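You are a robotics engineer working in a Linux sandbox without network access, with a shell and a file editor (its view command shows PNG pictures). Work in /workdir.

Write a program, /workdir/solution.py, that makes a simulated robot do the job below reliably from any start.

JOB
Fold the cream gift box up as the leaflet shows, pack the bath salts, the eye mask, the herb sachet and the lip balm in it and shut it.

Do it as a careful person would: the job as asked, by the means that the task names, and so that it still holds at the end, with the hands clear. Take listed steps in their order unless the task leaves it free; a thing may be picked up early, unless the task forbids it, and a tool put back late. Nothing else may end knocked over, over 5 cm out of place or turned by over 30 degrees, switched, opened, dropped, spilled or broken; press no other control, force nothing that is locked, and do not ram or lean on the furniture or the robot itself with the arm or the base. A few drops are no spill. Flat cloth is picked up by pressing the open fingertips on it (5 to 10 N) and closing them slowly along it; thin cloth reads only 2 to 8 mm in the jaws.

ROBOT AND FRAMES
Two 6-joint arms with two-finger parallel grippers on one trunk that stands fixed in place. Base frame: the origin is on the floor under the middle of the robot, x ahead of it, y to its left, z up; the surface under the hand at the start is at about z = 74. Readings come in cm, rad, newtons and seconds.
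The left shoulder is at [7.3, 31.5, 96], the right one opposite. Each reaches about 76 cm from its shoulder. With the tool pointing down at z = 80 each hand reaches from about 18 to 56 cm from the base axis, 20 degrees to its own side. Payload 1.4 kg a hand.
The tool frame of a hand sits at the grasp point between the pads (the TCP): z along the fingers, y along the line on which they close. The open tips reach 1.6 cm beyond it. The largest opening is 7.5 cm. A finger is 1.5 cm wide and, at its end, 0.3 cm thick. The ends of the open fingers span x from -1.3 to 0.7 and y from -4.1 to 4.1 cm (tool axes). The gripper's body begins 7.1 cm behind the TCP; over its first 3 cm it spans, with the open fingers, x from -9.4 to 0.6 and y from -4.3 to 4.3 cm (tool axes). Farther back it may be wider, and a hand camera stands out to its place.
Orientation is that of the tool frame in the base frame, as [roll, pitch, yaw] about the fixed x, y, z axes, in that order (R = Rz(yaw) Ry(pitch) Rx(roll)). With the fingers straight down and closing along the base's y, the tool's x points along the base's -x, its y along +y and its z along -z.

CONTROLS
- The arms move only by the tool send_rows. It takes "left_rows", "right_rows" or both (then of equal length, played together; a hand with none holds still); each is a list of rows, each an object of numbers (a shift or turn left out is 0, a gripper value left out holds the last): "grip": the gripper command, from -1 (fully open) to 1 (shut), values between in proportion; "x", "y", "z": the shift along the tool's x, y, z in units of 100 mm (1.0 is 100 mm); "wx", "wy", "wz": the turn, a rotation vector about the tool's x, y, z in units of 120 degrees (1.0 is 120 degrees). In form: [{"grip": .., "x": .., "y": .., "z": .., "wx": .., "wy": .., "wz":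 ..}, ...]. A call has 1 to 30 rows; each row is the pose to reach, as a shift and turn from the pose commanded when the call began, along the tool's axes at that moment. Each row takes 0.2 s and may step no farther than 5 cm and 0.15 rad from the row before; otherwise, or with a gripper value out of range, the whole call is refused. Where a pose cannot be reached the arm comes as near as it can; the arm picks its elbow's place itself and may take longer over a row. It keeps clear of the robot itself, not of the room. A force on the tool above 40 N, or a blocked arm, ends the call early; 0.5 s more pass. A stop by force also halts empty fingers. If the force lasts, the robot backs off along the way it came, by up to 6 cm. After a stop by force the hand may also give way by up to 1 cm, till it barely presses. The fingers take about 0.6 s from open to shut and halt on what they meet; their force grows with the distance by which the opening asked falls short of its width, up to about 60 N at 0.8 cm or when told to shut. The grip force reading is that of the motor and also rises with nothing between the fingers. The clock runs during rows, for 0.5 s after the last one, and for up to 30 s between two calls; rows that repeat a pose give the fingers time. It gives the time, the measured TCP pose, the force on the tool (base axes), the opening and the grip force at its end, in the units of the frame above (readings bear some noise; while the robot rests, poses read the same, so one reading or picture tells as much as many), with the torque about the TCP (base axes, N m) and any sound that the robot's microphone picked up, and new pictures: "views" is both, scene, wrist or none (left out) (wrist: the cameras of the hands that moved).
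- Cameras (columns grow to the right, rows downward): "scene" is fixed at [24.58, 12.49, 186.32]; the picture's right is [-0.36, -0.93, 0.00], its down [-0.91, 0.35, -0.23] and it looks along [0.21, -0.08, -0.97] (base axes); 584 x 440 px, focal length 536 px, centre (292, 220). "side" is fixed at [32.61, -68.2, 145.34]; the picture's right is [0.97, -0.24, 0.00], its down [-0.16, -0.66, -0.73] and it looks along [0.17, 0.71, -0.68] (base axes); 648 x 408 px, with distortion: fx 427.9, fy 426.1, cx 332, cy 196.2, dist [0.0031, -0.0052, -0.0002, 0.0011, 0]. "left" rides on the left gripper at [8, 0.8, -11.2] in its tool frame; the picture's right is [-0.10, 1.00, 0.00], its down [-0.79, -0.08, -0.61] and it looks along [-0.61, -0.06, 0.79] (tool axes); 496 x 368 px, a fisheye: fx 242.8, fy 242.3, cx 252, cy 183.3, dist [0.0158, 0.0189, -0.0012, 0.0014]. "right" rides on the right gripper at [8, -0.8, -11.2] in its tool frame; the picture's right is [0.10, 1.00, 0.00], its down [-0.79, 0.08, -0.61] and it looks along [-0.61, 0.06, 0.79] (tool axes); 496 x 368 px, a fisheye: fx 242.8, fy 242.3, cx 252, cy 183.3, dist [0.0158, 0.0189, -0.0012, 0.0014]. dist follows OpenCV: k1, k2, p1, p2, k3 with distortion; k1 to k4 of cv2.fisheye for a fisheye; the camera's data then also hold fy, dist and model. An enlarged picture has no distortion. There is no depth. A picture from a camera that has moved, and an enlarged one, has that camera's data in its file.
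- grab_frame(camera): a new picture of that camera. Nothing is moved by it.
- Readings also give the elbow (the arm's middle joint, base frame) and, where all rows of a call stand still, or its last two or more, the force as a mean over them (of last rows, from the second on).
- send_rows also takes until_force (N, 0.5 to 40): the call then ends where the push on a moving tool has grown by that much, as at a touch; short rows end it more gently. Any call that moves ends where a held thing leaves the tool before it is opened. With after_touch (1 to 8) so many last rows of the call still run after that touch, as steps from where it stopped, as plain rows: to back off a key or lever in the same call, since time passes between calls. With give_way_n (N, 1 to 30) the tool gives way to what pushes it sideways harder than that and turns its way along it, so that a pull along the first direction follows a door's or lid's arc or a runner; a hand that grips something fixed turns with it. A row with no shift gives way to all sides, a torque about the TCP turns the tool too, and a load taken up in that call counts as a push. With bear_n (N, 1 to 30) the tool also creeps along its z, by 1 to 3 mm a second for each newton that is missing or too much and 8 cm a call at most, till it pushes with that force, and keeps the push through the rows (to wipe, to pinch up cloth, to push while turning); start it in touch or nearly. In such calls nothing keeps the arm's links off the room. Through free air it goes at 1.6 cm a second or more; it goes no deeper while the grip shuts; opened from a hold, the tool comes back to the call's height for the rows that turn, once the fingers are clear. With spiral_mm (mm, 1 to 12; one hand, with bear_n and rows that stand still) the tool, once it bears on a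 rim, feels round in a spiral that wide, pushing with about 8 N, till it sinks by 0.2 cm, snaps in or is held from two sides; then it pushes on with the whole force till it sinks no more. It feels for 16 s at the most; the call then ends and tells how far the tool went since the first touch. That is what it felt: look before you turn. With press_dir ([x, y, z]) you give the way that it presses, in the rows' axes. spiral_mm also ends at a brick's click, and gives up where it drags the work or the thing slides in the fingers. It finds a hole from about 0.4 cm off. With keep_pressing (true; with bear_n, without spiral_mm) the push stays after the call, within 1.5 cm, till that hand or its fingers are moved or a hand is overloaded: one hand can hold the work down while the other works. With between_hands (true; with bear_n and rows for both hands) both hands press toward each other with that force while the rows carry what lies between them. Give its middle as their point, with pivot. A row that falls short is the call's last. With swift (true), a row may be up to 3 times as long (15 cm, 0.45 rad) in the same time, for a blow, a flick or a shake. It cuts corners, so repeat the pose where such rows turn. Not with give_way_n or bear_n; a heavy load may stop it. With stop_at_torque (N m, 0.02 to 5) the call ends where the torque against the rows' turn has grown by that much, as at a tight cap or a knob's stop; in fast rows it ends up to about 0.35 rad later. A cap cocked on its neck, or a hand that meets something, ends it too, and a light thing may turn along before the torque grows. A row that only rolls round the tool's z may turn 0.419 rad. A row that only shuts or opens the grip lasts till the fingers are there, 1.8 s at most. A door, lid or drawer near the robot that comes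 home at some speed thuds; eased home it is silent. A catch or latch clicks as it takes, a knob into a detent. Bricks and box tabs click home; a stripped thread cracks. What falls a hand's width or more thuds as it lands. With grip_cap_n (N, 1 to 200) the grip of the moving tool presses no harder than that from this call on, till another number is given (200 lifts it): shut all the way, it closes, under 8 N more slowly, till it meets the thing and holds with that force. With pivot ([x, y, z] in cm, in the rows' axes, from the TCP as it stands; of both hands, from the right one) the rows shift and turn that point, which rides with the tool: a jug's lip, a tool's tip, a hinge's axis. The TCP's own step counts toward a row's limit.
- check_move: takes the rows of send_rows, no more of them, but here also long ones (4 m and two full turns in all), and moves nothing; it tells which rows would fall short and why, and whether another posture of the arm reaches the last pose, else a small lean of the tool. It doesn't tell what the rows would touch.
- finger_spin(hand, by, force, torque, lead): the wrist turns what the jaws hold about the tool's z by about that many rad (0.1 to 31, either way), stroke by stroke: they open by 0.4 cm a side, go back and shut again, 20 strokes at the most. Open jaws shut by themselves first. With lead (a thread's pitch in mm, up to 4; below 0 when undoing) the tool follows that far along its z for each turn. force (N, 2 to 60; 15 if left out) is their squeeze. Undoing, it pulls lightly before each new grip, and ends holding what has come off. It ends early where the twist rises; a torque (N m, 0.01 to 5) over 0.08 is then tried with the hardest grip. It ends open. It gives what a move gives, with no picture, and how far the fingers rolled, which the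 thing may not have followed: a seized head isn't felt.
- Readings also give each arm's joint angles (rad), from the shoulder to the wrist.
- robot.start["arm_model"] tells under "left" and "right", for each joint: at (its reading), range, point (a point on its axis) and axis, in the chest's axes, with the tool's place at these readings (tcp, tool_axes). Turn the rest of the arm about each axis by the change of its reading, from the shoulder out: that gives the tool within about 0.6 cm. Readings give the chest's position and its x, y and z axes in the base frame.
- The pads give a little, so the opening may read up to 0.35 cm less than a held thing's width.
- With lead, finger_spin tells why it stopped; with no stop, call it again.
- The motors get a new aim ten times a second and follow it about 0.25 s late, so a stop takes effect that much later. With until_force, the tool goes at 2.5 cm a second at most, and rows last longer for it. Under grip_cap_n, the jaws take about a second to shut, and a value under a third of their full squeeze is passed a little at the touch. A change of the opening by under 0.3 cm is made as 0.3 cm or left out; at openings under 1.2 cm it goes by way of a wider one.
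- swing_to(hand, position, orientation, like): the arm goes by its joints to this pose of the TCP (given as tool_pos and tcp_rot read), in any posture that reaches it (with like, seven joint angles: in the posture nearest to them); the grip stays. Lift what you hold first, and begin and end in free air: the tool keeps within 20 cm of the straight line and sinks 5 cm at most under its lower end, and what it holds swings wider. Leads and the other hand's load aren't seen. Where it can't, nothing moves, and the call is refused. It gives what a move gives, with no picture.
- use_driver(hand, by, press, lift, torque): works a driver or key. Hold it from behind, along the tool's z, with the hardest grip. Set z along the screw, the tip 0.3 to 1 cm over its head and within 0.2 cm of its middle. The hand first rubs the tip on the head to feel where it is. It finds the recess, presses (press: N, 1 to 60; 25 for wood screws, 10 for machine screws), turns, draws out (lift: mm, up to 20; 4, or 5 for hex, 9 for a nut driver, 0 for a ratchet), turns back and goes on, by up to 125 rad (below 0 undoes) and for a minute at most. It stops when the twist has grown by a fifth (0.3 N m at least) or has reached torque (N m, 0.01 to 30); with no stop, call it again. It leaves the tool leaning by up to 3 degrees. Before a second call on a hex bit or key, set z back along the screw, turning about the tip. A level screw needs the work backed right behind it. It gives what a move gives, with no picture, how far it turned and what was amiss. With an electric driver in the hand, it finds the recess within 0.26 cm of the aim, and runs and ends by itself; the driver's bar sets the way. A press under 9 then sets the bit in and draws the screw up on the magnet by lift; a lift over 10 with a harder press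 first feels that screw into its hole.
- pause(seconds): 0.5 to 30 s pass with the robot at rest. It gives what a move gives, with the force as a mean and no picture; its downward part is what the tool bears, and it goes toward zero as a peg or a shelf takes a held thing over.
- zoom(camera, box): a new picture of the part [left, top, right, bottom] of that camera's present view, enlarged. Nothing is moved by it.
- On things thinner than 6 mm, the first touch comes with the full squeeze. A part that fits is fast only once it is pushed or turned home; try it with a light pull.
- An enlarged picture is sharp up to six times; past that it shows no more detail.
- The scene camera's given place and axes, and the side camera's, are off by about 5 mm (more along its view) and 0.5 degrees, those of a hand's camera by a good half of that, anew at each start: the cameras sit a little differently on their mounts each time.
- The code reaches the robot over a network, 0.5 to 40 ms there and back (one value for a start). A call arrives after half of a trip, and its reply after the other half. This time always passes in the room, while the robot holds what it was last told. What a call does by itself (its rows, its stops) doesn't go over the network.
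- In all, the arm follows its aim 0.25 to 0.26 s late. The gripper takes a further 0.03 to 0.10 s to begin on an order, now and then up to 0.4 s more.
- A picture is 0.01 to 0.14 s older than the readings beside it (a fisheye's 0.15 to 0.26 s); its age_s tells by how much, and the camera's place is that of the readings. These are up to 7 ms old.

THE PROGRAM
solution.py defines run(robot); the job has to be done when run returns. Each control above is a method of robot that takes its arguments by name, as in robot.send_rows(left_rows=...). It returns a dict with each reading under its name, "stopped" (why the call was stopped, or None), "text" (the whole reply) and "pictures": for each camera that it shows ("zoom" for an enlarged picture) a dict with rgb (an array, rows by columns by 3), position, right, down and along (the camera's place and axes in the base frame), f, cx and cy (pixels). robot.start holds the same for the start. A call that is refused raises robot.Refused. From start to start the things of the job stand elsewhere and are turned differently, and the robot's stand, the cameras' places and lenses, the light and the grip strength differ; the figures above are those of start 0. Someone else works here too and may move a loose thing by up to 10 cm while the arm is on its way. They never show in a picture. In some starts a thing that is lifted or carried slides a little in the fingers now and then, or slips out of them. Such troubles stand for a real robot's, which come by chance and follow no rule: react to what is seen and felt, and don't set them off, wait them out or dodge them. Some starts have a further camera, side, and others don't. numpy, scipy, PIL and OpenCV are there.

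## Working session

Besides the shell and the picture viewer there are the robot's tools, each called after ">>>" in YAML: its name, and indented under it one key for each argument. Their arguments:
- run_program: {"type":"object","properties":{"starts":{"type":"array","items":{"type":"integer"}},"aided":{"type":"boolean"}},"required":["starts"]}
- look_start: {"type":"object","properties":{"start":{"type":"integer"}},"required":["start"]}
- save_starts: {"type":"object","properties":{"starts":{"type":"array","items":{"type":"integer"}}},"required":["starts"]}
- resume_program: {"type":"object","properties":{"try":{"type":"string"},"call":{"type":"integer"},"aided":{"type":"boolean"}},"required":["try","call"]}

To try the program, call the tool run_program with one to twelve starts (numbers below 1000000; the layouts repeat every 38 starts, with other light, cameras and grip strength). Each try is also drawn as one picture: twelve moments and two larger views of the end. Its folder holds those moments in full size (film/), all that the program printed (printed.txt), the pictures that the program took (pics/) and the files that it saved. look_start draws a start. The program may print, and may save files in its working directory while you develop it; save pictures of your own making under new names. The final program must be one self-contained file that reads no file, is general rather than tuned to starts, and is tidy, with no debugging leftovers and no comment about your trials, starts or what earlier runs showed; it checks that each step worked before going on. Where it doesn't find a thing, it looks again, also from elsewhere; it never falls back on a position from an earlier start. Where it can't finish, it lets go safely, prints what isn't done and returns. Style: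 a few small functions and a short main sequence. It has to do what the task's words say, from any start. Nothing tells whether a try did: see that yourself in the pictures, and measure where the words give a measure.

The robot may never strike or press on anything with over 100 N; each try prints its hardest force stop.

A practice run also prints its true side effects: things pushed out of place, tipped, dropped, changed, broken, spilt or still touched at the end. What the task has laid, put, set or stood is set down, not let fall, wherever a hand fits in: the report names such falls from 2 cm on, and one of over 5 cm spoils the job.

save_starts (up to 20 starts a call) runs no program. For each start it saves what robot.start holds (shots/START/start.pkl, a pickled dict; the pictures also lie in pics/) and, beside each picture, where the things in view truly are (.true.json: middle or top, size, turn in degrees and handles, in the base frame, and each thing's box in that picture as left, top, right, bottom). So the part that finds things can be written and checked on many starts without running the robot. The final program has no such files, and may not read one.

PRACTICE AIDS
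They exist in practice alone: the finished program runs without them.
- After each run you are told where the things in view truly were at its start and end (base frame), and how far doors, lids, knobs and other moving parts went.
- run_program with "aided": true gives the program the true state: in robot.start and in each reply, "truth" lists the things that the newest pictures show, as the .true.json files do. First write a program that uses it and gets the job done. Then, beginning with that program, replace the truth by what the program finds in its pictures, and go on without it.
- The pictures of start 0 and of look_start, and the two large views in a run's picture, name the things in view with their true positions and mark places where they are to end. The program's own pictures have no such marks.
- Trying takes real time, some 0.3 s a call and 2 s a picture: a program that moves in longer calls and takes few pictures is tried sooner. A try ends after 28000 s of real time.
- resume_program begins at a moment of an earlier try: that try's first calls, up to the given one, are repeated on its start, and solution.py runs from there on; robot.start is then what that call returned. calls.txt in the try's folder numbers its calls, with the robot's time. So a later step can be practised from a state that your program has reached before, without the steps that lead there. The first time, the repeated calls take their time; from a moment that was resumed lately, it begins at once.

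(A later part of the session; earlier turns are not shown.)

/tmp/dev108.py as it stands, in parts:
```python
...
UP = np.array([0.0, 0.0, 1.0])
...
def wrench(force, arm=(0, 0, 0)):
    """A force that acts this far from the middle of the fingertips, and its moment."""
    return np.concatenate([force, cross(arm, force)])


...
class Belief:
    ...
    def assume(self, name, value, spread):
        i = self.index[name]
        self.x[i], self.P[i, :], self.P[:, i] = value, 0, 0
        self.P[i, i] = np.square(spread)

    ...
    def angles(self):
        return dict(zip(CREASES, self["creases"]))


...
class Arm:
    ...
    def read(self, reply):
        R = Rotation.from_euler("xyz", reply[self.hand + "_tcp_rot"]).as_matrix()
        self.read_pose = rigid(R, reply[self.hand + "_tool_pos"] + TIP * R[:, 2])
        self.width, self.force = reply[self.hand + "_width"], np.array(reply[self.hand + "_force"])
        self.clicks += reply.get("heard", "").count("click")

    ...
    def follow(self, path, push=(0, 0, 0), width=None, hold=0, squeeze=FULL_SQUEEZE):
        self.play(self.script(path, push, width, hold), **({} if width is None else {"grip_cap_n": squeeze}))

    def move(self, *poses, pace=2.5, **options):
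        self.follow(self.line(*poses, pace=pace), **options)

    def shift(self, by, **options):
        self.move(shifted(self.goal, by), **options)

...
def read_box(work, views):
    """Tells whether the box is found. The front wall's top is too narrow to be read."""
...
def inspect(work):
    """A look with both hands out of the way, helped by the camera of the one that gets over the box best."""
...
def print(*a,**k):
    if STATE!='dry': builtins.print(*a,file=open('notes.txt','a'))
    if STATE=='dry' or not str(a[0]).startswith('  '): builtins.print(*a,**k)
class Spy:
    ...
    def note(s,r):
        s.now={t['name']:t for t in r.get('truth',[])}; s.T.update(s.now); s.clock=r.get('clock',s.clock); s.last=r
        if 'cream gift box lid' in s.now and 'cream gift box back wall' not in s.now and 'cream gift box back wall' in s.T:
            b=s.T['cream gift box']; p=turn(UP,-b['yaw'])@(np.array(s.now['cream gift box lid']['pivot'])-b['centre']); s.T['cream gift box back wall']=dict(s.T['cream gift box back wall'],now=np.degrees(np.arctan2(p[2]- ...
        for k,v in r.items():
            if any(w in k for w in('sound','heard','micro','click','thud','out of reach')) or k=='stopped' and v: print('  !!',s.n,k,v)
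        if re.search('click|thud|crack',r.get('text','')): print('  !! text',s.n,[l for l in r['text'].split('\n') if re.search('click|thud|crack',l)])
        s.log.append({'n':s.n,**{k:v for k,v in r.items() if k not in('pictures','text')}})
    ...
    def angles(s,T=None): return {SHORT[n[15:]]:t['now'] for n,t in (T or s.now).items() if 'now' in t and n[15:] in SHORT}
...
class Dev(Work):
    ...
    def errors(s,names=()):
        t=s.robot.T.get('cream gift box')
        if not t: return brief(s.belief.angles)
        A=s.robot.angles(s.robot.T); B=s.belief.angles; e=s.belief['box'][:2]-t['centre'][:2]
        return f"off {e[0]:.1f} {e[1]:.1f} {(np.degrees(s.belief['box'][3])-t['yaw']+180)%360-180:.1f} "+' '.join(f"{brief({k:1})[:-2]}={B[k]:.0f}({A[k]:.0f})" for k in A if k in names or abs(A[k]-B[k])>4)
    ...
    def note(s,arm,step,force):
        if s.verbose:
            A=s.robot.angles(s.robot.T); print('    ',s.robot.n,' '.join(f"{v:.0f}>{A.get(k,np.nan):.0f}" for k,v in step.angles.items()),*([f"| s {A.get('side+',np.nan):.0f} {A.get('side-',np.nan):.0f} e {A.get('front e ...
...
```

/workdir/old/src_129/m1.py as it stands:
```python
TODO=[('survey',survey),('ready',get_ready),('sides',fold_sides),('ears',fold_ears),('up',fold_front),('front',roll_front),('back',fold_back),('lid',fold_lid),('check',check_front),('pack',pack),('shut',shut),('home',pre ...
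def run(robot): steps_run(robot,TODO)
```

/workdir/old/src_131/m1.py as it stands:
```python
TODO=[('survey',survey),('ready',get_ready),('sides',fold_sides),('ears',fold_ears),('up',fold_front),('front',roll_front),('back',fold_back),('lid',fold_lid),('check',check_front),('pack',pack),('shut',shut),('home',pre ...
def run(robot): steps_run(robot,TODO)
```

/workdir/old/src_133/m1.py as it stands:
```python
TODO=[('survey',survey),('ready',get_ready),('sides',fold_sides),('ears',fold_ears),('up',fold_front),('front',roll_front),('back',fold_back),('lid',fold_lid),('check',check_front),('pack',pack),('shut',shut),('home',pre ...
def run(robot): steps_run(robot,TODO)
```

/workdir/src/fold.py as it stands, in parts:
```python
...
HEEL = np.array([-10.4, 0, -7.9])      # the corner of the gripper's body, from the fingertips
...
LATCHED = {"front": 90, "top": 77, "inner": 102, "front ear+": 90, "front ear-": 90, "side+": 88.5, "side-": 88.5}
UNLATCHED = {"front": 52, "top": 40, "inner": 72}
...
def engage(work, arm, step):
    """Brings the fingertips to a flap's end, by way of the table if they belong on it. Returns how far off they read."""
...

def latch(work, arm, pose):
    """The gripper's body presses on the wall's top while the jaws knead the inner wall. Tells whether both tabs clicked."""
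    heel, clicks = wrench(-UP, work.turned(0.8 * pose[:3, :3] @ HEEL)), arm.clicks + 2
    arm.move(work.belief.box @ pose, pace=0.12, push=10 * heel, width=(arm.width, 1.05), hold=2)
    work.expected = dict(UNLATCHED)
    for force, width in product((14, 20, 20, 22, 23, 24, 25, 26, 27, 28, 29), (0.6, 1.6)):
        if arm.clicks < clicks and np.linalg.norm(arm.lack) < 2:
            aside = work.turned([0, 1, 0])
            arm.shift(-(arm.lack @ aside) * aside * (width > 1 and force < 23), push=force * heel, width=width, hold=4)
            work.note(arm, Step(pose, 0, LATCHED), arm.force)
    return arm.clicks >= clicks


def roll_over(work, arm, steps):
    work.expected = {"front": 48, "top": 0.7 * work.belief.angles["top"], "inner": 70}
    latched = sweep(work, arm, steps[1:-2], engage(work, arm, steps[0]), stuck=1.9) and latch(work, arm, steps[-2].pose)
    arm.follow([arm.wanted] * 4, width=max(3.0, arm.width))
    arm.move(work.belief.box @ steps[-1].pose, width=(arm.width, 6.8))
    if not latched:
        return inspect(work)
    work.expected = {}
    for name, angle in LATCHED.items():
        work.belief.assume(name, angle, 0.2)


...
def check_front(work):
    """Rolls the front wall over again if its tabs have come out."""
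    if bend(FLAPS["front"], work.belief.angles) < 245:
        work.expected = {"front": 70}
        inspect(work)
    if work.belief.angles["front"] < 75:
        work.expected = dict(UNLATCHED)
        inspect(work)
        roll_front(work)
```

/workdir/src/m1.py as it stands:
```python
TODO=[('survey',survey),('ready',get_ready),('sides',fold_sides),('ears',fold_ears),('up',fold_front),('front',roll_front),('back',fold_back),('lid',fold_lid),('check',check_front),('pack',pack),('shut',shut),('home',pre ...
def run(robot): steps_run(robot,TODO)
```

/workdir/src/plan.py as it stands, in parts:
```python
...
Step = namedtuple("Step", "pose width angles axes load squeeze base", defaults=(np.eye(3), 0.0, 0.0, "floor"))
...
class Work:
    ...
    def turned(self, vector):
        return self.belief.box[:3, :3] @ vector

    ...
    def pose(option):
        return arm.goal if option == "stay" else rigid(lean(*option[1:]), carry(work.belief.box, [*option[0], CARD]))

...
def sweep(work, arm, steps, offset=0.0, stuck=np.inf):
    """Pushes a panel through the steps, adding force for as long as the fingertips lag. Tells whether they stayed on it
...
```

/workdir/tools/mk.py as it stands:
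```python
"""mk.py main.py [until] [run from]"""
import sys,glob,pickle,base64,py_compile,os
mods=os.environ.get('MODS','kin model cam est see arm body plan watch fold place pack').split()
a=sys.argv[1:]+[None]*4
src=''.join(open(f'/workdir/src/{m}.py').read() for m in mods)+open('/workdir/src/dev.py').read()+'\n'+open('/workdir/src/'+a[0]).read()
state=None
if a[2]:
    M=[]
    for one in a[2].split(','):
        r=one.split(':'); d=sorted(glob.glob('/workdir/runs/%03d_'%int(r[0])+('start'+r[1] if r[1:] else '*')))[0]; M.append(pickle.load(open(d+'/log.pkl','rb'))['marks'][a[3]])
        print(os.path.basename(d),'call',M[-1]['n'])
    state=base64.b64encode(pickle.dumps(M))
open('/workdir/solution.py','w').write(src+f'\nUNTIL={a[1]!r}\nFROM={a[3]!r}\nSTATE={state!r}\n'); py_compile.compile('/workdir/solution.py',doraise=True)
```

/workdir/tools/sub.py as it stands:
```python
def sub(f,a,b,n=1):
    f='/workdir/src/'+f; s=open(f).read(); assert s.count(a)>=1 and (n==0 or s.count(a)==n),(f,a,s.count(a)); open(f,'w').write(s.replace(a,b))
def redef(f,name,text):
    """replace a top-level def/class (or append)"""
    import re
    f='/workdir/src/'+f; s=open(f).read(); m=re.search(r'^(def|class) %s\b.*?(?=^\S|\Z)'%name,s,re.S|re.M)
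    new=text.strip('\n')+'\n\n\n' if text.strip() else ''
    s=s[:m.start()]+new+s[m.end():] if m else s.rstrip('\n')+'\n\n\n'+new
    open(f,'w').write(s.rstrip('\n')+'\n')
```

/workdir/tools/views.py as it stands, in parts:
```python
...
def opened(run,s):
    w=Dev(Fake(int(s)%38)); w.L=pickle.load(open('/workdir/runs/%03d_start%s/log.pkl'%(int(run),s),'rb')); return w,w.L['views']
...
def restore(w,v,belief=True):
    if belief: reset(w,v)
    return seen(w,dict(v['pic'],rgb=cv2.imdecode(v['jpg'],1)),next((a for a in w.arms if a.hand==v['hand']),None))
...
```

```bash
cd /workdir; cat tools/lib.py; cat tools/rs.py | head -30; cat src/plan.py | sed -n 1,252p
```

```text
import sys,json,glob,pickle,os
sys.path.insert(0,'/workdir/tools')
from mont import mont
for _f in os.environ.get('MODS','kin model cam est arm').split():
    exec(open(f'/workdir/src/{_f}.py').read())
np.set_printoptions(precision=2,suppress=True,linewidth=170)
def load(f):
    p={k:(np.array(v) if isinstance(v,list) else v) for k,v in json.load(open(f[:-4]+'.json')).items()}
    p['rgb']=np.ascontiguousarray(cv2.imread(f)[...,::-1]); return p
def truthT(T):
    if isinstance(T,list): T={t['name']:t for t in T}
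    t=T['cream gift box']; return rigid(turn(UP,t['yaw']),[*t['centre'][:2],74.0])

class FakeRobot:
    def __init__(s,start): s.start=start
"""restore(run,start,mark or call) -> Work with a fake robot in that state"""
exec(open('/workdir/tools/dry.py').read())
def restore(r,s,mark):
    L=pickle.load(open(f'/workdir/runs/{int(r):03d}_start{s}/log.pkl','rb'))
    m=L['marks'][mark] if isinstance(mark,str) else next(v for v in L['views'] if v['n']>=mark)
    w=Dev(Fake(int(s)%38)); w.verbose=False; w.belief.x=m['x'].copy(); w.belief.P=m['P'].copy(); w.__dict__.update(m['more']); w.robot.T=m['T']
    for a,v in zip(w.arms,m['arms']):
        a.__dict__.update(v); R=a.aim[:3,:3]; w.robot.r.st[a.hand+'_tool_pos']=a.aim[:3,3]-TIP*R[:,2]; w.robot.r.st[a.hand+'_tcp_rot']=Rotation.from_matrix(R).as_euler('xyz'); w.robot.r.st[a.hand+'_width']=a.width
    w.holder=next((a for a in w.arms if a.hand==m['holder']),None); return w,L


# ---------------------------------------------------------------- choosing postures and ways

Step = namedtuple("Step", "pose width angles axes load squeeze base", defaults=(np.eye(3), 0.0, 0.0, "floor"))
Step.__doc__ = """A hand's pose in the box frame, its opening, the creases' angles by then, the pushed panel's axes (along
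its crease, out from it, into it), the force that it should take, one to keep up towards the crease, and the panel
that lies on the table."""

PIN_FORCE = 24.0
MOST_PUSH = 15.0
WIDE_GAP = 4.5
ELBOW_RESERVE = np.array([0, 0, 0.18, 0, 0, 0])
FLOOR = list(product((-5.5, -3, 0, 3, 5.5), (-5, -2.5, 0, 2.5, 5)))
ON_FLOOR = [(0.0, spot) for spot in FLOOR]
LEGS = {(6, 0): 0.0, (2, 0): 0.1, (0, 0): 0.2, (12, 0): 0.2, (0, 8): 0.2}    # a way's ends: cm up, cm back along the tool, and the cost
DETOURS = np.array([[0, -1, 0.3, 0.5, 0, 0], [0, 1, -1.6, 0.6, 0, 0], [0, 0, 0, 0, 0, 3]])    # joints' turns: up, outward, round


class Work:
    """The robot and what it knows of its workplace."""

    def __init__(self, robot):
        self.robot, self.belief = robot, Belief()
        self.arms = [Arm(robot, hand, self.belief) for hand in SIDE]
        self.arms[0].partner, self.arms[1].partner = self.arms[::-1]
        self.scene, self.tints = None, {}
        self.edge, self.board, self.things = 0.0, None, np.zeros((0, 4))
        self.gifts, self.packed, self.expected = {}, {}, {}
        self.holder, self.carried, self.caution, self.misses = None, None, 0.0, 0

    def panels(self, angles, base="floor"):
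        maps = folded({**self.belief.angles, **angles})
        return self.belief.box @ inverse(maps[base]) @ np.array(list(maps.values()))

    def card(self):
        """Points along the panels' edges, in the box frame."""
        return place_points(np.array(list(folded(self.belief.angles).values()))[EDGE_PANEL], EDGE_POINT)[::3]

    def turned(self, vector):
        return self.belief.box[:3, :3] @ vector

    def on_table(self, point):
        """How far behind the table's edge a point of the box frame lies."""
        return carry(self.belief.box, point)[0] - self.edge

    def ground(self, x, y):
        """The height of the board, the box's floor or the table."""
        if self.board is None or np.all(np.abs(carry(inverse(self.board), [x, y, TABLE])) < BOARD / 2):
            return TABLE + BOARD[2]
        return TABLE + CARD * np.all(np.abs(carry(inverse(self.belief.box), [x, y, TABLE])) < 8)


def bulk(arm):
    """The room that an arm takes up; the robot also keeps the other one clear of where it is aimed."""
    return np.vstack([arm_balls(arm.hand, q, arm.width) for q in (arm.wanted + arm.belief[arm.hand], joints_for(arm.hand, arm.aim))])


def crowding(work, balls, room, panels, touching, others, budget=np.inf):
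    """What speaks against an arm's place, for what is near it."""
    gap = min(gaps_to_ledge(room, 1, TRUNK_FRONT, TRUNK_TOP).min() - 0.5, gap_between(balls[:-LINKS], balls[-1:]),
              *(gap_between(room, other) for other in others))
    cost = penalty(gap - work.caution, 1.0, 3.5) + penalty(gap_between(balls, work.things), 0.7, 2.5)
    if cost > budget:
        return np.inf
    gaps, table = gaps_to_panels(balls, panels), gaps_to_ledge(balls, -1, work.edge, TABLE)
    fingers = np.arange(len(balls)) < 2 * len(FINGER)
    gaps[np.resize([name in touching for name in PANELS], len(gaps))] += 0.7 + 0.7 * fingers
    return cost + penalty(min(gaps.min(), (table + fingers).min()), 0.3, 1.3)


def awkward(work, hand, q, width, panels, touching=(), others=(), push=None, budget=np.inf):
    """What speaks against a posture (infinite if it can't be taken or is over budget), and the room that it takes up."""
    read = q - work.belief[hand]
    sent = read if push is None else read + push @ jacobian(hand, q)[:3] * (1 + FLEX) / STIFFNESS
    margin = np.min([read - JOINT_LOW - ELBOW_RESERVE, JOINT_HIGH - read, sent - JOINT_LOW, JOINT_HIGH - sent + 0.03]
                    / np.array([1, 1, 1.7, 1, 1, 0.8]))
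    cost = penalty(margin, 0.04, 0.25)
    if margin < 0.01 or cost > budget:
        return np.inf, None
    balls = arm_balls(hand, q, width)
    room = np.vstack([balls, arm_balls(hand, sent, width)])
    return cost + crowding(work, balls, room, panels, touching, others, budget - cost), room


def stroke_cost(work, arm, steps, touching, others=()):
    """The same for a whole stroke, judged by some of its steps."""
    total, room, postures = 0.0, [], []
    for step in steps:
        postures.append(joints_for(arm.hand, work.belief.box @ step.pose))
        if np.any((postures[-1] < JOINT_LOW) | (postures[-1] > JOINT_HIGH)):
            return np.inf, None
    for step, q in zip(steps, postures):
        push = work.turned(step.axes @ [0, -step.squeeze, step.load]) if step.load else None
        cost, balls = awkward(work, arm.hand, q, step.width, work.panels(step.angles, step.base), touching, others, push)
        if cost > UNFIT:
            return np.inf, None
        total, room = max(total, cost) + 0.2 * min(total, cost), room + [balls]
    return total, [np.vstack(room)]


def choose_pin(spots, work, arm, steps, others):
    """Where and how a hand best presses the card down, out of the way of a stroke. spots: (cost, (x, y))"""
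    panels, side = np.vstack([work.panels(step.angles, step.base) for step in steps]), SIDE[arm.hand]
    options = [(cost + (tilt / 50) ** 2 + abs(camera) / 900, (spot, side * way, tilt, side * way + camera))
               for cost, spot in spots if work.on_table([*spot, 0]) > 2
               for way, tilt, camera in product(range(60, 181, 24), (12, 22, 31, 40), (0, -45, 45, -90, 90, 180))]
    if arm is work.holder:
        here = carry(inverse(work.belief.box), arm.goal[:3, 3])[:2]
        options += [(cost - 1.0, "stay") for cost, spot in spots if np.linalg.norm(here - spot) < 1.5]

    def pose(option):
        return arm.goal if option == "stay" else rigid(lean(*option[1:]), carry(work.belief.box, [*option[0], CARD]))

    best, cost = cheapest(options, lambda option, budget: awkward(work, arm.hand, joints_for(arm.hand, pose(option)), 0, panels,
                                                                  (), others, -PIN_FORCE * UP, min(budget, UNFIT))[0])
    return None if best in (None, "stay") else inverse(work.belief.box) @ pose(best), cost


def share_out(work, options, keys, touching, choose_help):
    """The cost, the arm that works, its option and the helping hand's pose. keys(option) gives telling steps of the work."""
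    best = (np.inf, None, None, None)
    for arm in work.arms:
        left = list(options)
        for _ in range(3):
            option, cost = cheapest(left, lambda option, _: stroke_cost(work, arm, keys(option), touching)[0])
            if cost >= best[0]:
                break
            if not choose_help:
                best = (cost, arm, option, None)
                break
            steps, left = keys(option), [pair for pair in left if pair[1] != option]
            pin, more = choose_help(work, arm.partner, steps, stroke_cost(work, arm, steps, touching)[1])
            best = min(best, (cost + more, arm, option, pin), key=lambda plan: plan[0])
            if more < 1.5:
                break
    return best


def way(arm, pose, leave, arrive, *detour):
    """Joint readings that lead to a pose, in three parts: straight out, across with a detour, straight in."""
    def off(end, up, back):
        return shifted(end, up * UP - back * end[:3, 2])

    first, bulge = arm.line(off(arm.goal, *leave), pace=2.0), detour @ DETOURS
    last = [arm.joints(off(pose, *row)) for row in np.linspace(arrive, (0, 0), sum(arrive) // 2 + 1)]
    turns = np.abs(last[0] - first[-1]) + 2 * np.abs(bulge)
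    part = np.linspace(0, 1, int((turns / [0.075, 0.075, 0.1, 0.1, 0.12, 0.13]).max()) + 2)[:, None]
    return first[:-1], list(first[-1] + part * (last[0] - first[-1]) + np.sin(np.pi * part) * bulge), last[1:]


def travel(work, arm, pose, width=None, may_ask=True):
    """Takes a hand through free air to a pose, giving the card a wide berth; the other arm may be asked to make way."""
    panels, others = work.panels({}), [bulk(arm.partner)]
    widths = (arm.width, arm.width if width is None else width)
    ends = np.array([arm.goal[:3, 3], pose[:3, 3]])

    def cost_at(q, opening, unavoidable=0.0, crossing=False):
        from_end = np.linalg.norm(ends - arm.true_pose(q)[:3, 3], axis=1).min()
        balls = arm_balls(arm.hand, q + work.belief[arm.hand], opening)
        cost = max(0.0, crowding(work, balls, balls, panels, PANELS if from_end < 2.5 else (), others) - unavoidable)
        return cost + closeness(balls, panels, min(0.7 * from_end, WIDE_GAP)) if crossing else cost

    def cost(option, budget):
        out, across, down = way(arm, pose, *option)
        path, highest = out + across + down, 0.0
        slack = np.minimum(path - JOINT_LOW - ELBOW_RESERVE, JOINT_HIGH - path)
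        if np.any(slack.min(0) < np.minimum(spare, 0.06) - 0.01):
            return np.inf
        for k in sorted(range(len(path)), key=lambda k: k % 4):
            highest = max(highest, cost_at(path[k], np.interp(k, (0, len(path)), widths), anyway, 0 <= k - len(out) < len(across)))
            if highest >= min(budget, UNFIT):
                return np.inf
        return highest

    postures = (arm.wanted, arm.joints(pose))
    anyway, spare = max(map(cost_at, postures, widths)), np.minimum(postures - JOINT_LOW - ELBOW_RESERVE, JOINT_HIGH - postures).min(0)
    options = product(LEGS, LEGS, (0, 0.15, 0.3, 0.5), (0, 0.25, -0.25), (0, 0.3, -0.3))
    best, _ = cheapest([(LEGS[option[0]] + LEGS[option[1]] + 1.5 * np.abs(option[2:]).sum(), option) for option in options], cost)
    if best:
        arm.follow(sum(way(arm, pose, *best), []), width=widths if abs(widths[1] - widths[0]) > 0.3 else None)
    elif may_ask and not work.holder:
        park(work, arm.partner, False)
        travel(work, arm, pose, width, False)
    else:
        raise Trouble(f"the {arm.hand} arm finds no clear way")


def park(work, arm, may_ask=True):
    pose = rigid(lean(0, 0, SIDE[arm.hand] * 140), [25, SIDE[arm.hand] * 43, 94])
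    if apart(arm.goal, pose)[0] > 3:
        travel(work, arm, pose, None, may_ask)


def let_go(work, ways=(0.0,), others=()):
    """Takes the hand that presses the card down off it, by that one of the ways aside which leaves the most room."""
    def cost(pose):
        return awkward(work, arm.hand, joints_for(arm.hand, pose), 0, work.panels({}), PANELS, [bulk(arm.partner), *others])[0]

    arm, work.holder = work.holder, None
    if arm:
        arm.follow([arm.wanted] * 4)
        arm.move(min((shifted(arm.goal, 1.5 * UP + aside) for aside in ways), key=cost))


def stand_back(work, arm):
    let_go(work)
    park(work, arm)


def pin_down(work, arm, pin):
    """Presses the card down with shut fingers; with no pin given, the hand stays on the present one."""
    if pin is None:
        return
    let_go(work)
    park(work, arm.partner)
    travel(work, arm, work.belief.box @ shifted(pin, 1.5 * UP), 0)
    aim(work, arm)
    arm.move(work.belief.box @ pin, pace=0.5)
    arm.press(-0.7 * PIN_FORCE * UP)
    arm.follow([arm.wanted] * 3, push=arm.push * np.clip(PIN_FORCE / max(arm.force[2], 1), 1.0, 1.6))
    work.holder = arm


def brace(work, force):
    """The pressing hand also pushes that way (box frame), against what is to come."""
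    arm = work.holder
    arm.follow([arm.wanted] * 2, push=work.turned(force) + arm.push[2] * UP)


def sweep(work, arm, steps, offset=0.0, stuck=np.inf):
    """Pushes a panel through the steps, adding force for as long as the fingertips lag. Tells whether they stayed on it
    and never lagged by as much as counts for stuck."""
    extra, width = np.zeros(3), arm.width
    for step in steps:
        axes = work.turned(step.axes)
        for _ in range(2):
            force = extra + axes @ [0, -step.squeeze, step.load]
            arm.move(shifted(work.belief.box @ step.pose, offset), push=force / max(1.0, np.linalg.norm(force) / MOST_PUSH),
                     pace=np.interp(step.squeeze, (3, 6, 10), (0.6, 0.3, 0.15)),
                     width=None if abs(step.width - width) < 0.3 else (width, step.width))
            width, (_, out, into) = step.width, arm.lack @ axes
            work.note(arm, step, force @ axes)
            if step.squeeze > 3.5 and out > 1.3 or not step.width and into < -2.8 or into > stuck:
                return False
            lag = axes @ [0, 0 if step.squeeze else out, max(into, 0)]
            extra = 0.75 * extra + 2.5 * lag / max(1.0, np.linalg.norm(lag) / 1.2)
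            if np.linalg.norm(lag) < 0.9:
                break
    return True
```

```bash
cd /workdir; cat > /tmp/e.py <<'EOF'
exec(open('/workdir/tools/sub.py').read())
redef('fold.py','latch','''def latch(work, arm, pose):
    """The gripper's body presses on the wall's top while the jaws knead the inner wall, till both tabs have clicked."""
    heel = wrench(-UP, work.turned(0.8 * pose[:3, :3] @ HEEL))
    arm.move(work.belief.box @ pose, pace=0.12, push=10 * heel, width=(arm.width, 1.05), hold=2)
    work.expected = dict(UNLATCHED)
    for force, width in product((14, 20, 20, 22, 23, 24, 25, 26, 27, 28, 29), (0.6, 1.6)):
        if arm.clicks < 2 and np.linalg.norm(arm.lack) < 2:
            aside = work.turned([0, 1, 0])
            arm.shift(-(arm.lack @ aside) * aside * (width > 1 and force < 23), push=force * heel, width=width, hold=4)
            work.note(arm, Step(pose, 0, LATCHED), arm.force)
''')
redef('fold.py','roll_over','''def front_stands(work):
    return work.belief.angles["front"] > 75


def roll_over(work, arm, steps):
    """The tabs are in if both have clicked, or if the wall stood by itself before and still does."""
    stood, arm.clicks = front_stands(work), 0
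    work.expected = {"front": 48, "top": 0.7 * work.belief.angles["top"], "inner": 70}
    if sweep(work, arm, steps[1:-2], engage(work, arm, steps[0]), stuck=1.9):
        latch(work, arm, steps[-2].pose)
    arm.follow([arm.wanted] * 4, width=max(3.0, arm.width))
    arm.move(work.belief.box @ steps[-1].pose, width=(arm.width, 6.8))
    if arm.clicks < 2:
        inspect(work)
    if arm.clicks >= 2 or stood and front_stands(work):
        work.expected = {}
        for name, angle in LATCHED.items():
            work.belief.assume(name, angle, 0.2)
''')
sub('fold.py','''    if work.belief.angles["front"] < 75:
        work.expected = dict(UNLATCHED)''','''    if not front_stands(work):
        work.expected = dict(UNLATCHED)''')
EOF
python3 /tmp/e.py; cat tools/views.py; cat tools/ul2.py; grep -n "def persist" -A22 src/plan.py
```

```text
"""stored views with truth"""
import os
exec(open('/workdir/tools/dry.py').read().replace('Arm.q=property','_q=property'))
def opened(run,s):
    w=Dev(Fake(int(s)%38)); w.L=pickle.load(open('/workdir/runs/%03d_start%s/log.pkl'%(int(run),s),'rb')); return w,w.L['views']
def grown(v):
    k=list(range(len(v['x']))); k+=list(range(len(Belief().x)-len(k))); P=v['P'][np.ix_(k,k)]; return v['x'][k],P+np.diag([1e-7*(i>=len(v['x'])) for i in range(len(k))])
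def reset(w,v):
    w.belief.x,w.belief.P=grown(v); w.__dict__.update(copy.deepcopy(v['more'])); w.robot.T=v['T']; w.robot.n=v['n']
    for a,st in zip(w.arms,v['arms']): a.__dict__.update(st)
    w.holder=next((a for a in w.arms if a.hand==v['holder']),None)
def restore(w,v,belief=True):
    if belief: reset(w,v)
    return seen(w,dict(v['pic'],rgb=cv2.imdecode(v['jpg'],1)),next((a for a in w.arms if a.hand==v['hand']),None))
def draw(view,size=(480,360)):
    im=view.pic['rgb'][...,::-1].copy(); P=panel_poses(view.belief); pts=place_points(P[EDGE_PANEL],EDGE_POINT)
    vis=first_hits(P,view.camera()[:3,3],place_points(P[EDGE_PANEL],EDGE_POINT+.15*EDGE_OUT))>.98
    for u,s in zip(view.pixels(pts)[vis],view.shows(pts)[vis]): cv2.circle(im,tuple(int(round(x)) for x in np.clip(u,-99,999)),1,(0,0,255) if s else (255,80,0),-1)
    return cv2.resize(im,size)
def grey(im,size=(480,360)): return cv2.resize(cv2.cvtColor((im*127+128).clip(0,255).astype(np.uint8),cv2.COLOR_GRAY2BGR),size)
if __name__=='__main__' and sys.argv[0].endswith('views.py'):
    ims=[]
    for a in sys.argv[1:]:
        r,s,ns=a.split(':'); w,V=opened(r,s)
        for n in ns.split(','):
            v=restore(w,min(V,key=lambda v:abs(v['n']-int(n.rstrip('c'))))); ims+=[draw(v)]+[grey(v.card)]*n.endswith('c')
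    mont(ims,'/tmp/m.png',2 if len(ims)<5 else 3)
import glob,pickle,re,sys,os
for d in sorted(glob.glob('runs/*')):
    n=int(os.path.basename(d)[:3])
    if n not in(99,102,103): continue
    L=open(d+'/notes.txt').read().split('\n')
    i=next(k for k,l in enumerate(L) if l.startswith('== front'))
    plan=None; out=[]; rd=[]
    for l in L[i:]:
        if re.search(r"plan .*\('side",l): plan=re.sub(r'\s+',' ',l)
        m=re.match(r'\s+(\d+) \d+>(\S+) (33|42)>(\S+) .*lack (\[.*?\])',l)
        if m and plan: out.append((int(m[1]),re.search(r"(left|right)",plan)[0][0],re.sub(r'\s+',' ',m[5])))
        m=re.match(r'  look \d+ expected s.=\d+ b=\d+ \|.* b=(\S+)',l)
        if m: rd.append(m[1])
        if l.startswith('== back'): break
    log=pickle.load(open(d+'/log.pkl','rb')); n0=log['marks']['front']['n']; last=None; ch=[]; mx={}
    for r in log['log']:
        T={t['name'][15:]:t['now'] for t in r.get('truth',[]) if 'now' in t}
        if r['n']<=n0:
            for k in('wall top','inner wall'): mx[k]=max(mx.get(k,0),T.get(k,0))
        if r['n']>=n0 and 'wall top' in T:
            if last is None or abs(T['wall top']-last)>2.5: ch.append(f"{r['n']}:{T['wall top']:.0f}"); last=T['wall top']
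    print(os.path.basename(d)[9:],[round(v) for v in mx.values()],*out,rd,ch[:5])
290:def persist(work, job):
291-    """Does a job; after a mishap the hands withdraw, and it is taken up again with a fresh look and more room."""
292-    for work.caution in (0.0, 0.5, 1.0):
293-        try:
294-            return job(work)
295-        except Trouble as trouble:
296-            print("Taking it up again:", trouble)
297-            inspect(work)
298-    job(work)
```

```bash
cd /workdir; cat > tools/latchread.py <<'EOF'
exec(open('/workdir/tools/views.py').read())
import multiprocessing as mp, io, contextlib
def one(d):
    r,s=re.match(r'.*/(\d+)_start(\d+)',d).groups()
    with contextlib.redirect_stdout(io.StringIO()):
        w,V=opened(r,s)
        if 'front' not in w.L['marks']: return
        n=next((int(m[1]) for l in open(d+'/notes.txt') if (m:=re.match(r'  square (\d+)',l))),None)
        if not n: return
        v=next(v for v in V if v['n']>n and not v['hand'])
        view=restore(w,v); w.expected=dict(UNLATCHED); ok=read_box(w,[view]); A=w.belief.angles
    return r,s,ok,[round(A[k]) for k in('front','top','inner')],w.errors()[:30]
with mp.Pool(4) as p:
    for x in p.imap(one,sorted(glob.glob('/workdir/runs/127_*')+glob.glob('/workdir/runs/130_*')+glob.glob('/workdir/runs/108_*'))): builtins.print(x,flush=True)
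EOF
nproc; (timeout 900 python3 tools/latchread.py > /tmp/latchread.txt 2>&1 &) ; python3 tools/mk.py m1.py
```

```text
2
```

>>> run_program:
  starts: [2023,2026,2027]
  aided: true

```text
start 2023: the program ran to its end; ended at 1277 s after 770 calls; force stops 0; side effects: none; picture: runs/134_start2023/film.png
truly, at the start (base frame, cm): cream gift box middle [49.5, -14.8, 74.1], turned -143.0 degrees; bath salts middle [50.3, 33.1, 76.2], turned -176.0 degrees; cream gift box inside top [49.6, -14.9, 74.3], turned -143.0 degrees; eye mask middle [50.0, 25.5, 76.1], turned 179.0 degrees; herb sachet middle [50.2, 10.3, 76.1], turned 178.0 degrees; lip balm middle [50.5, 17.9, 76.2], turned -175.0 degrees; cream gift box right front ear middle [34.3, -13.1, 74.1], turned to -0.0 degrees (shut 90.0, open 0.0); cream gift box inner wall middle [39.9, -2.1, 74.1], turned to 0.0 degrees (shut 90.0, open 0.0); cream gift box wall top middle [41.6, -4.3, 74.1], turned to -0.0 degrees (shut 90.0, open 0.0); cream gift box front wall middle [43.3, -6.5, 74.1], turned to -0.0 degrees (shut 90.0, open 0.0); cream gift box right side middle [40.7, -21.5, 74.1], turned to 0.0 degrees (shut 90.0, open 0.0); cream gift box left front ear middle [52.0, 0.3, 74.1], turned to -0.0 degrees (shut 90.0, open 0.0); cream gift box right back ear middle [46.9, -29.7, 74.1], turned to 0.0 degrees (shut 90.0, open 0.0); cream gift box left side middle [58.4, -8.1, 74.1], turned to 0.0 degrees (shut 90.0, open 0.0); cream gift box back wall middle [55.8, -23.1, 74.1], turned to -0.0 degrees (shut 90.0, open 0.0); gift board middle [50.5, 21.7, 74.6], turned -179.0 degrees
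truly, at the end (base frame, cm): cream gift box middle [37.5, -8.8, 74.1], turned 178.0 degrees; bath salts middle [41.1, -5.6, 75.3], turned 177.0 degrees; cream gift box inside top [37.5, -9.0, 74.3], turned 178.0 degrees; eye mask middle [41.6, -12.2, 75.2], turned -179.0 degrees; herb sachet middle [33.9, -5.1, 75.2], turned 178.0 degrees; lip balm middle [33.5, -11.6, 75.3], turned 178.0 degrees; cream gift box right back ear middle [31.3, -16.3, 76.6], turned to 89.4 degrees (shut 90.0, open 0.0); cream gift box back wall middle [37.2, -16.8, 76.6], turned to 87.6 degrees (shut 90.0, open 0.0); cream gift box left back ear middle [43.2, -16.6, 76.6], turned to 89.5 degrees (shut 90.0, open 0.0); cream gift box right lid wing middle [29.2, -9.1, 76.8], turned to 87.9 degrees (shut 90.0, open 0.0); gift board middle [50.5, 21.7, 74.6], turned -179.0 degrees; cream gift box right side middle [28.8, -8.6, 76.6], turned to 89.7 degrees (shut 90.0, open 0.0); cream gift box lid middle [37.4, -9.5, 78.7], turned to 95.0 degrees (shut 90.0, open 0.0); cream gift box left lid wing middle [45.7, -9.5, 76.8], turned to 87.9 degrees (shut 90.0, open 0.0); cream gift box left side middle [46.1, -9.1, 76.6], turned to 89.7 degrees (shut 90.0, open 0.0)
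truly, parts that move: cream gift box right front ear turns from 90 (shut) to 0 (open) degrees: -0 at the start, -3.1 to 151.3 on the way, 89.6 at the end; cream gift box inner wall turns from 90 (shut) to 0 (open) degrees: 0 at the start, 0 to 126.5 on the way, 97.5 at the end; cream gift box wall top turns from 90 (shut) to 0 (open) degrees: -0 at the start, -0.2 to 81.8 on the way, 81.6 at the end; cream gift box front wall turns from 90 (shut) to 0 (open) degrees: -0 at the start, -2.3 to 90.5 on the way, 89.5 at the end; cream gift box right side turns from 90 (shut) to 0 (open) degrees: 0 at the start, 0 to 136 on the way, 89.7 at the end; cream gift box left front ear turns from 90 (shut) to 0 (open) degrees: -0 at the start, -13.1 to 135.1 on the way, 89.6 at the end; cream gift box right back ear turns from 90 (shut) to 0 (open) degrees: 0 at the start, -3.1 to 148.7 on the way, 89.4 at the end; cream gift box left side turns from 90 (shut) to 0 (open) degrees: 0 at the start, 0 to 140.8 on the way, 89.7 at the end
== survey 0 t=0
== ready 29 t=49
== sides 155 t=218
== ears 273 t=462
== up 326 t=552
== front 426 t=721
== back 470 t=806
== lid 546 t=962
== check 546 t=962
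== pack 662 t=1106
== shut 758 t=1247
== home 770 t=1277

start 2026: the program ran to its end; ended at 1287 s after 741 calls; force stops 0; side effects: none; picture: runs/134_start2026/film.png
truly, at the start (base frame, cm): cream gift box middle [45.4, -19.2, 74.1], turned 169.0 degrees; bath salts middle [37.4, 13.2, 76.2], turned -76.0 degrees; cream gift box inside top [45.4, -19.4, 74.3], turned 169.0 degrees; eye mask middle [44.9, 14.3, 76.1], turned -81.0 degrees; herb sachet middle [59.9, 17.2, 76.1], turned -82.0 degrees; lip balm middle [52.3, 16.1, 76.2], turned -75.0 degrees; gift board middle [48.6, 15.4, 74.6], turned -79.0 degrees; cream gift box right side middle [34.5, -17.2, 74.1], turned to 0.0 degrees (shut 90.0, open 0.0); cream gift box right front ear middle [36.4, -6.9, 74.1], turned to -0.0 degrees (shut 90.0, open 0.0); cream gift box right back ear middle [32.6, -27.3, 74.1], turned to 0.0 degrees (shut 90.0, open 0.0); cream gift box inner wall middle [48.3, -3.6, 74.1], turned to 0.0 degrees (shut 90.0, open 0.0); cream gift box front wall middle [47.3, -9.0, 74.1], turned to -0.0 degrees (shut 90.0, open 0.0); cream gift box wall top middle [47.8, -6.3, 74.1], turned to -0.0 degrees (shut 90.0, open 0.0); cream gift box back wall middle [43.5, -29.4, 74.1], turned to -0.0 degrees (shut 90.0, open 0.0); cream gift box right lid wing middle [31.7, -37.6, 74.1], turned to 0.0 degrees (shut 90.0, open 0.0); cream gift box lid middle [41.7, -39.1, 74.1], turned to 0.0 degrees (shut 90.0, open 0.0)
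truly, at the end (base frame, cm): cream gift box middle [44.0, -8.6, 74.1], turned 143.0 degrees; bath salts middle [48.7, -8.4, 75.3], turned 144.0 degrees; cream gift box inside top [43.9, -8.8, 74.3], turned 143.0 degrees; eye mask middle [42.7, -3.8, 75.2], turned -38.0 degrees; herb sachet middle [45.2, -13.5, 75.2], turned -38.0 degrees; lip balm middle [39.4, -9.1, 75.3], turned -37.0 degrees; cream gift box left back ear middle [44.1, -18.3, 76.6], turned to 89.4 degrees (shut 90.0, open 0.0); cream gift box back wall middle [39.2, -15.0, 76.6], turned to 87.6 degrees (shut 90.0, open 0.0); cream gift box right back ear middle [34.7, -11.1, 76.6], turned to 89.4 degrees (shut 90.0, open 0.0); gift board middle [48.6, 15.4, 74.6], turned -79.0 degrees; cream gift box lid middle [43.6, -9.2, 78.7], turned to 95.0 degrees (shut 90.0, open 0.0); cream gift box left lid wing middle [50.3, -14.0, 76.8], turned to 88.6 degrees (shut 90.0, open 0.0); cream gift box left side middle [50.9, -13.9, 76.6], turned to 89.7 degrees (shut 90.0, open 0.0); cream gift box right lid wing middle [37.1, -4.1, 76.8], turned to 88.6 degrees (shut 90.0, open 0.0); cream gift box right side middle [37.1, -3.4, 76.6], turned to 89.7 degrees (shut 90.0, open 0.0)
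truly, parts that move: cream gift box right side turns from 90 (shut) to 0 (open) degrees: 0 at the start, 0 to 139.4 on the way, 89.7 at the end; cream gift box right front ear turns from 90 (shut) to 0 (open) degrees: -0 at the start, -10.1 to 148.2 on the way, 89.6 at the end; cream gift box right back ear turns from 90 (shut) to 0 (open) degrees: 0 at the start, -10.1 to 146.8 on the way, 89.4 at the end; cream gift box inner wall turns from 90 (shut) to 0 (open) degrees: 0 at the start, 0 to 126.6 on the way, 99.1 at the end; cream gift box front wall turns from 90 (shut) to 0 (open) degrees: -0 at the start, -1.3 to 90.6 on the way, 89.5 at the end; cream gift box wall top turns from 90 (shut) to 0 (open) degrees: -0 at the start, -0.2 to 80.3 on the way, 79.9 at the end; cream gift box back wall turns from 90 (shut) to 0 (open) degrees: -0 at the start, -1.8 to 90.5 on the way, 87.6 at the end; cream gift box right lid wing turns from 90 (shut) to 0 (open) degrees: 0 at the start, 0 to 153.1 on the way, 88.6 at the end
== survey 0 t=0
== ready 29 t=49
== sides 159 t=239
== ears 256 t=451
== up 325 t=572
== front 423 t=744
== back 457 t=813
== lid 529 t=965
== check 529 t=965
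== pack 642 t=1122
== shut 729 t=1258
== home 741 t=1287

start 2027: the program ran to its end; ended at 1730 s after 1041 calls; force stops 0; side effects: none; picture: runs/134_start2027/film.png
truly, at the start (base frame, cm): cream gift box middle [43.2, -8.8, 74.1], turned -178.0 degrees; bath salts middle [74.2, 24.4, 76.2], turned 116.0 degrees; cream gift box inside top [43.2, -9.0, 74.3], turned -178.0 degrees; eye mask middle [67.0, 21.8, 76.1], turned 111.0 degrees; herb sachet middle [53.1, 15.7, 76.1], turned 110.0 degrees; lip balm middle [60.2, 18.4, 76.2], turned 117.0 degrees; cream gift box right side middle [32.1, -9.2, 74.1], turned to 0.0 degrees (shut 90.0, open 0.0); cream gift box right front ear middle [31.7, 1.3, 74.1], turned to -0.0 degrees (shut 90.0, open 0.0); cream gift box right back ear middle [32.4, -19.5, 74.1], turned to 0.0 degrees (shut 90.0, open 0.0); cream gift box front wall middle [42.8, 1.5, 74.1], turned to -0.0 degrees (shut 90.0, open 0.0); cream gift box wall top middle [42.7, 4.3, 74.1], turned to -0.0 degrees (shut 90.0, open 0.0); cream gift box inner wall middle [42.6, 7.1, 74.1], turned to 0.0 degrees (shut 90.0, open 0.0); cream gift box back wall middle [43.5, -19.2, 74.1], turned to -0.0 degrees (shut 90.0, open 0.0); cream gift box right lid wing middle [33.8, -29.7, 74.1], turned to 0.0 degrees (shut 90.0, open 0.0); cream gift box left side middle [54.3, -8.4, 74.1], turned to 0.0 degrees (shut 90.0, open 0.0); cream gift box left front ear middle [53.9, 2.0, 74.1], turned to -0.0 degrees (shut 90.0, open 0.0)
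truly, at the end (base frame, cm): cream gift box middle [46.4, 3.9, 74.1], turned 145.0 degrees; bath salts middle [51.2, 3.5, 75.3], turned 144.0 degrees; cream gift box inside top [46.3, 3.8, 74.3], turned 145.0 degrees; eye mask middle [45.3, 8.5, 75.2], turned 143.0 degrees; herb sachet middle [41.2, 3.6, 75.2], turned 144.0 degrees; lip balm middle [48.0, -1.3, 75.3], turned 144.0 degrees; cream gift box lid flap middle [38.0, -8.2, 92.8], turned to 74.5 degrees (shut 90.0, open 0.0); cream gift box lid middle [38.5, -7.4, 84.7], turned to 23.0 degrees (shut 90.0, open 0.0); cream gift box left lid wing middle [46.2, -10.8, 85.6], turned to 89.0 degrees (shut 90.0, open 0.0); cream gift box right lid wing middle [32.7, -1.3, 85.6], turned to 88.2 degrees (shut 90.0, open 0.0); cream gift box right front ear middle [46.0, 13.4, 76.7], turned to 89.6 degrees (shut 90.0, open 0.0); cream gift box right side middle [39.3, 8.9, 76.6], turned to 88.8 degrees (shut 90.0, open 0.0); cream gift box back wall middle [40.9, -4.0, 75.9], turned to 46.8 degrees (shut 90.0, open 0.0)
truly, parts that move: cream gift box right side turns from 90 (shut) to 0 (open) degrees: 0 at the start, 0 to 136.3 on the way, 88.8 at the end; cream gift box right front ear turns from 90 (shut) to 0 (open) degrees: -0 at the start, -3.7 to 145.8 on the way, 89.6 at the end; cream gift box right back ear turns from 90 (shut) to 0 (open) degrees: 0 at the start, -3.7 to 145.9 on the way, 87.1 at the end; cream gift box front wall turns from 90 (shut) to 0 (open) degrees: -0 at the start, -6.6 to 93.7 on the way, 89.5 at the end; cream gift box wall top turns from 90 (shut) to 0 (open) degrees: -0 at the start, -0.2 to 82.3 on the way, 81.7 at the end; cream gift box inner wall turns from 90 (shut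) to 0 (open) degrees: 0 at the start, 0 to 120.7 on the way, 97.4 at the end; cream gift box back wall turns from 90 (shut) to 0 (open) degrees: -0 at the start, -1.6 to 90.6 on the way, 46.8 at the end; cream gift box right lid wing turns from 90 (shut) to 0 (open) degrees: 0 at the start, -0.2 to 152.5 on the way, 88.2 at the end
== survey 0 t=0
== ready 29 t=49
== sides 173 t=246
== ears 294 t=502
== up 347 t=590
== front 505 t=847
== back 546 t=928
== lid 624 t=1101
== check 624 t=1101
== pack 794 t=1336
Taking it up again: the box isn't as it was left
Taking it up again: the box isn't as it was left
Taking it up again: the tuck flap doesn't get behind the front wall
TROUBLE the tuck flap doesn't get behind the front wall
== trouble 1041 t=1730
```

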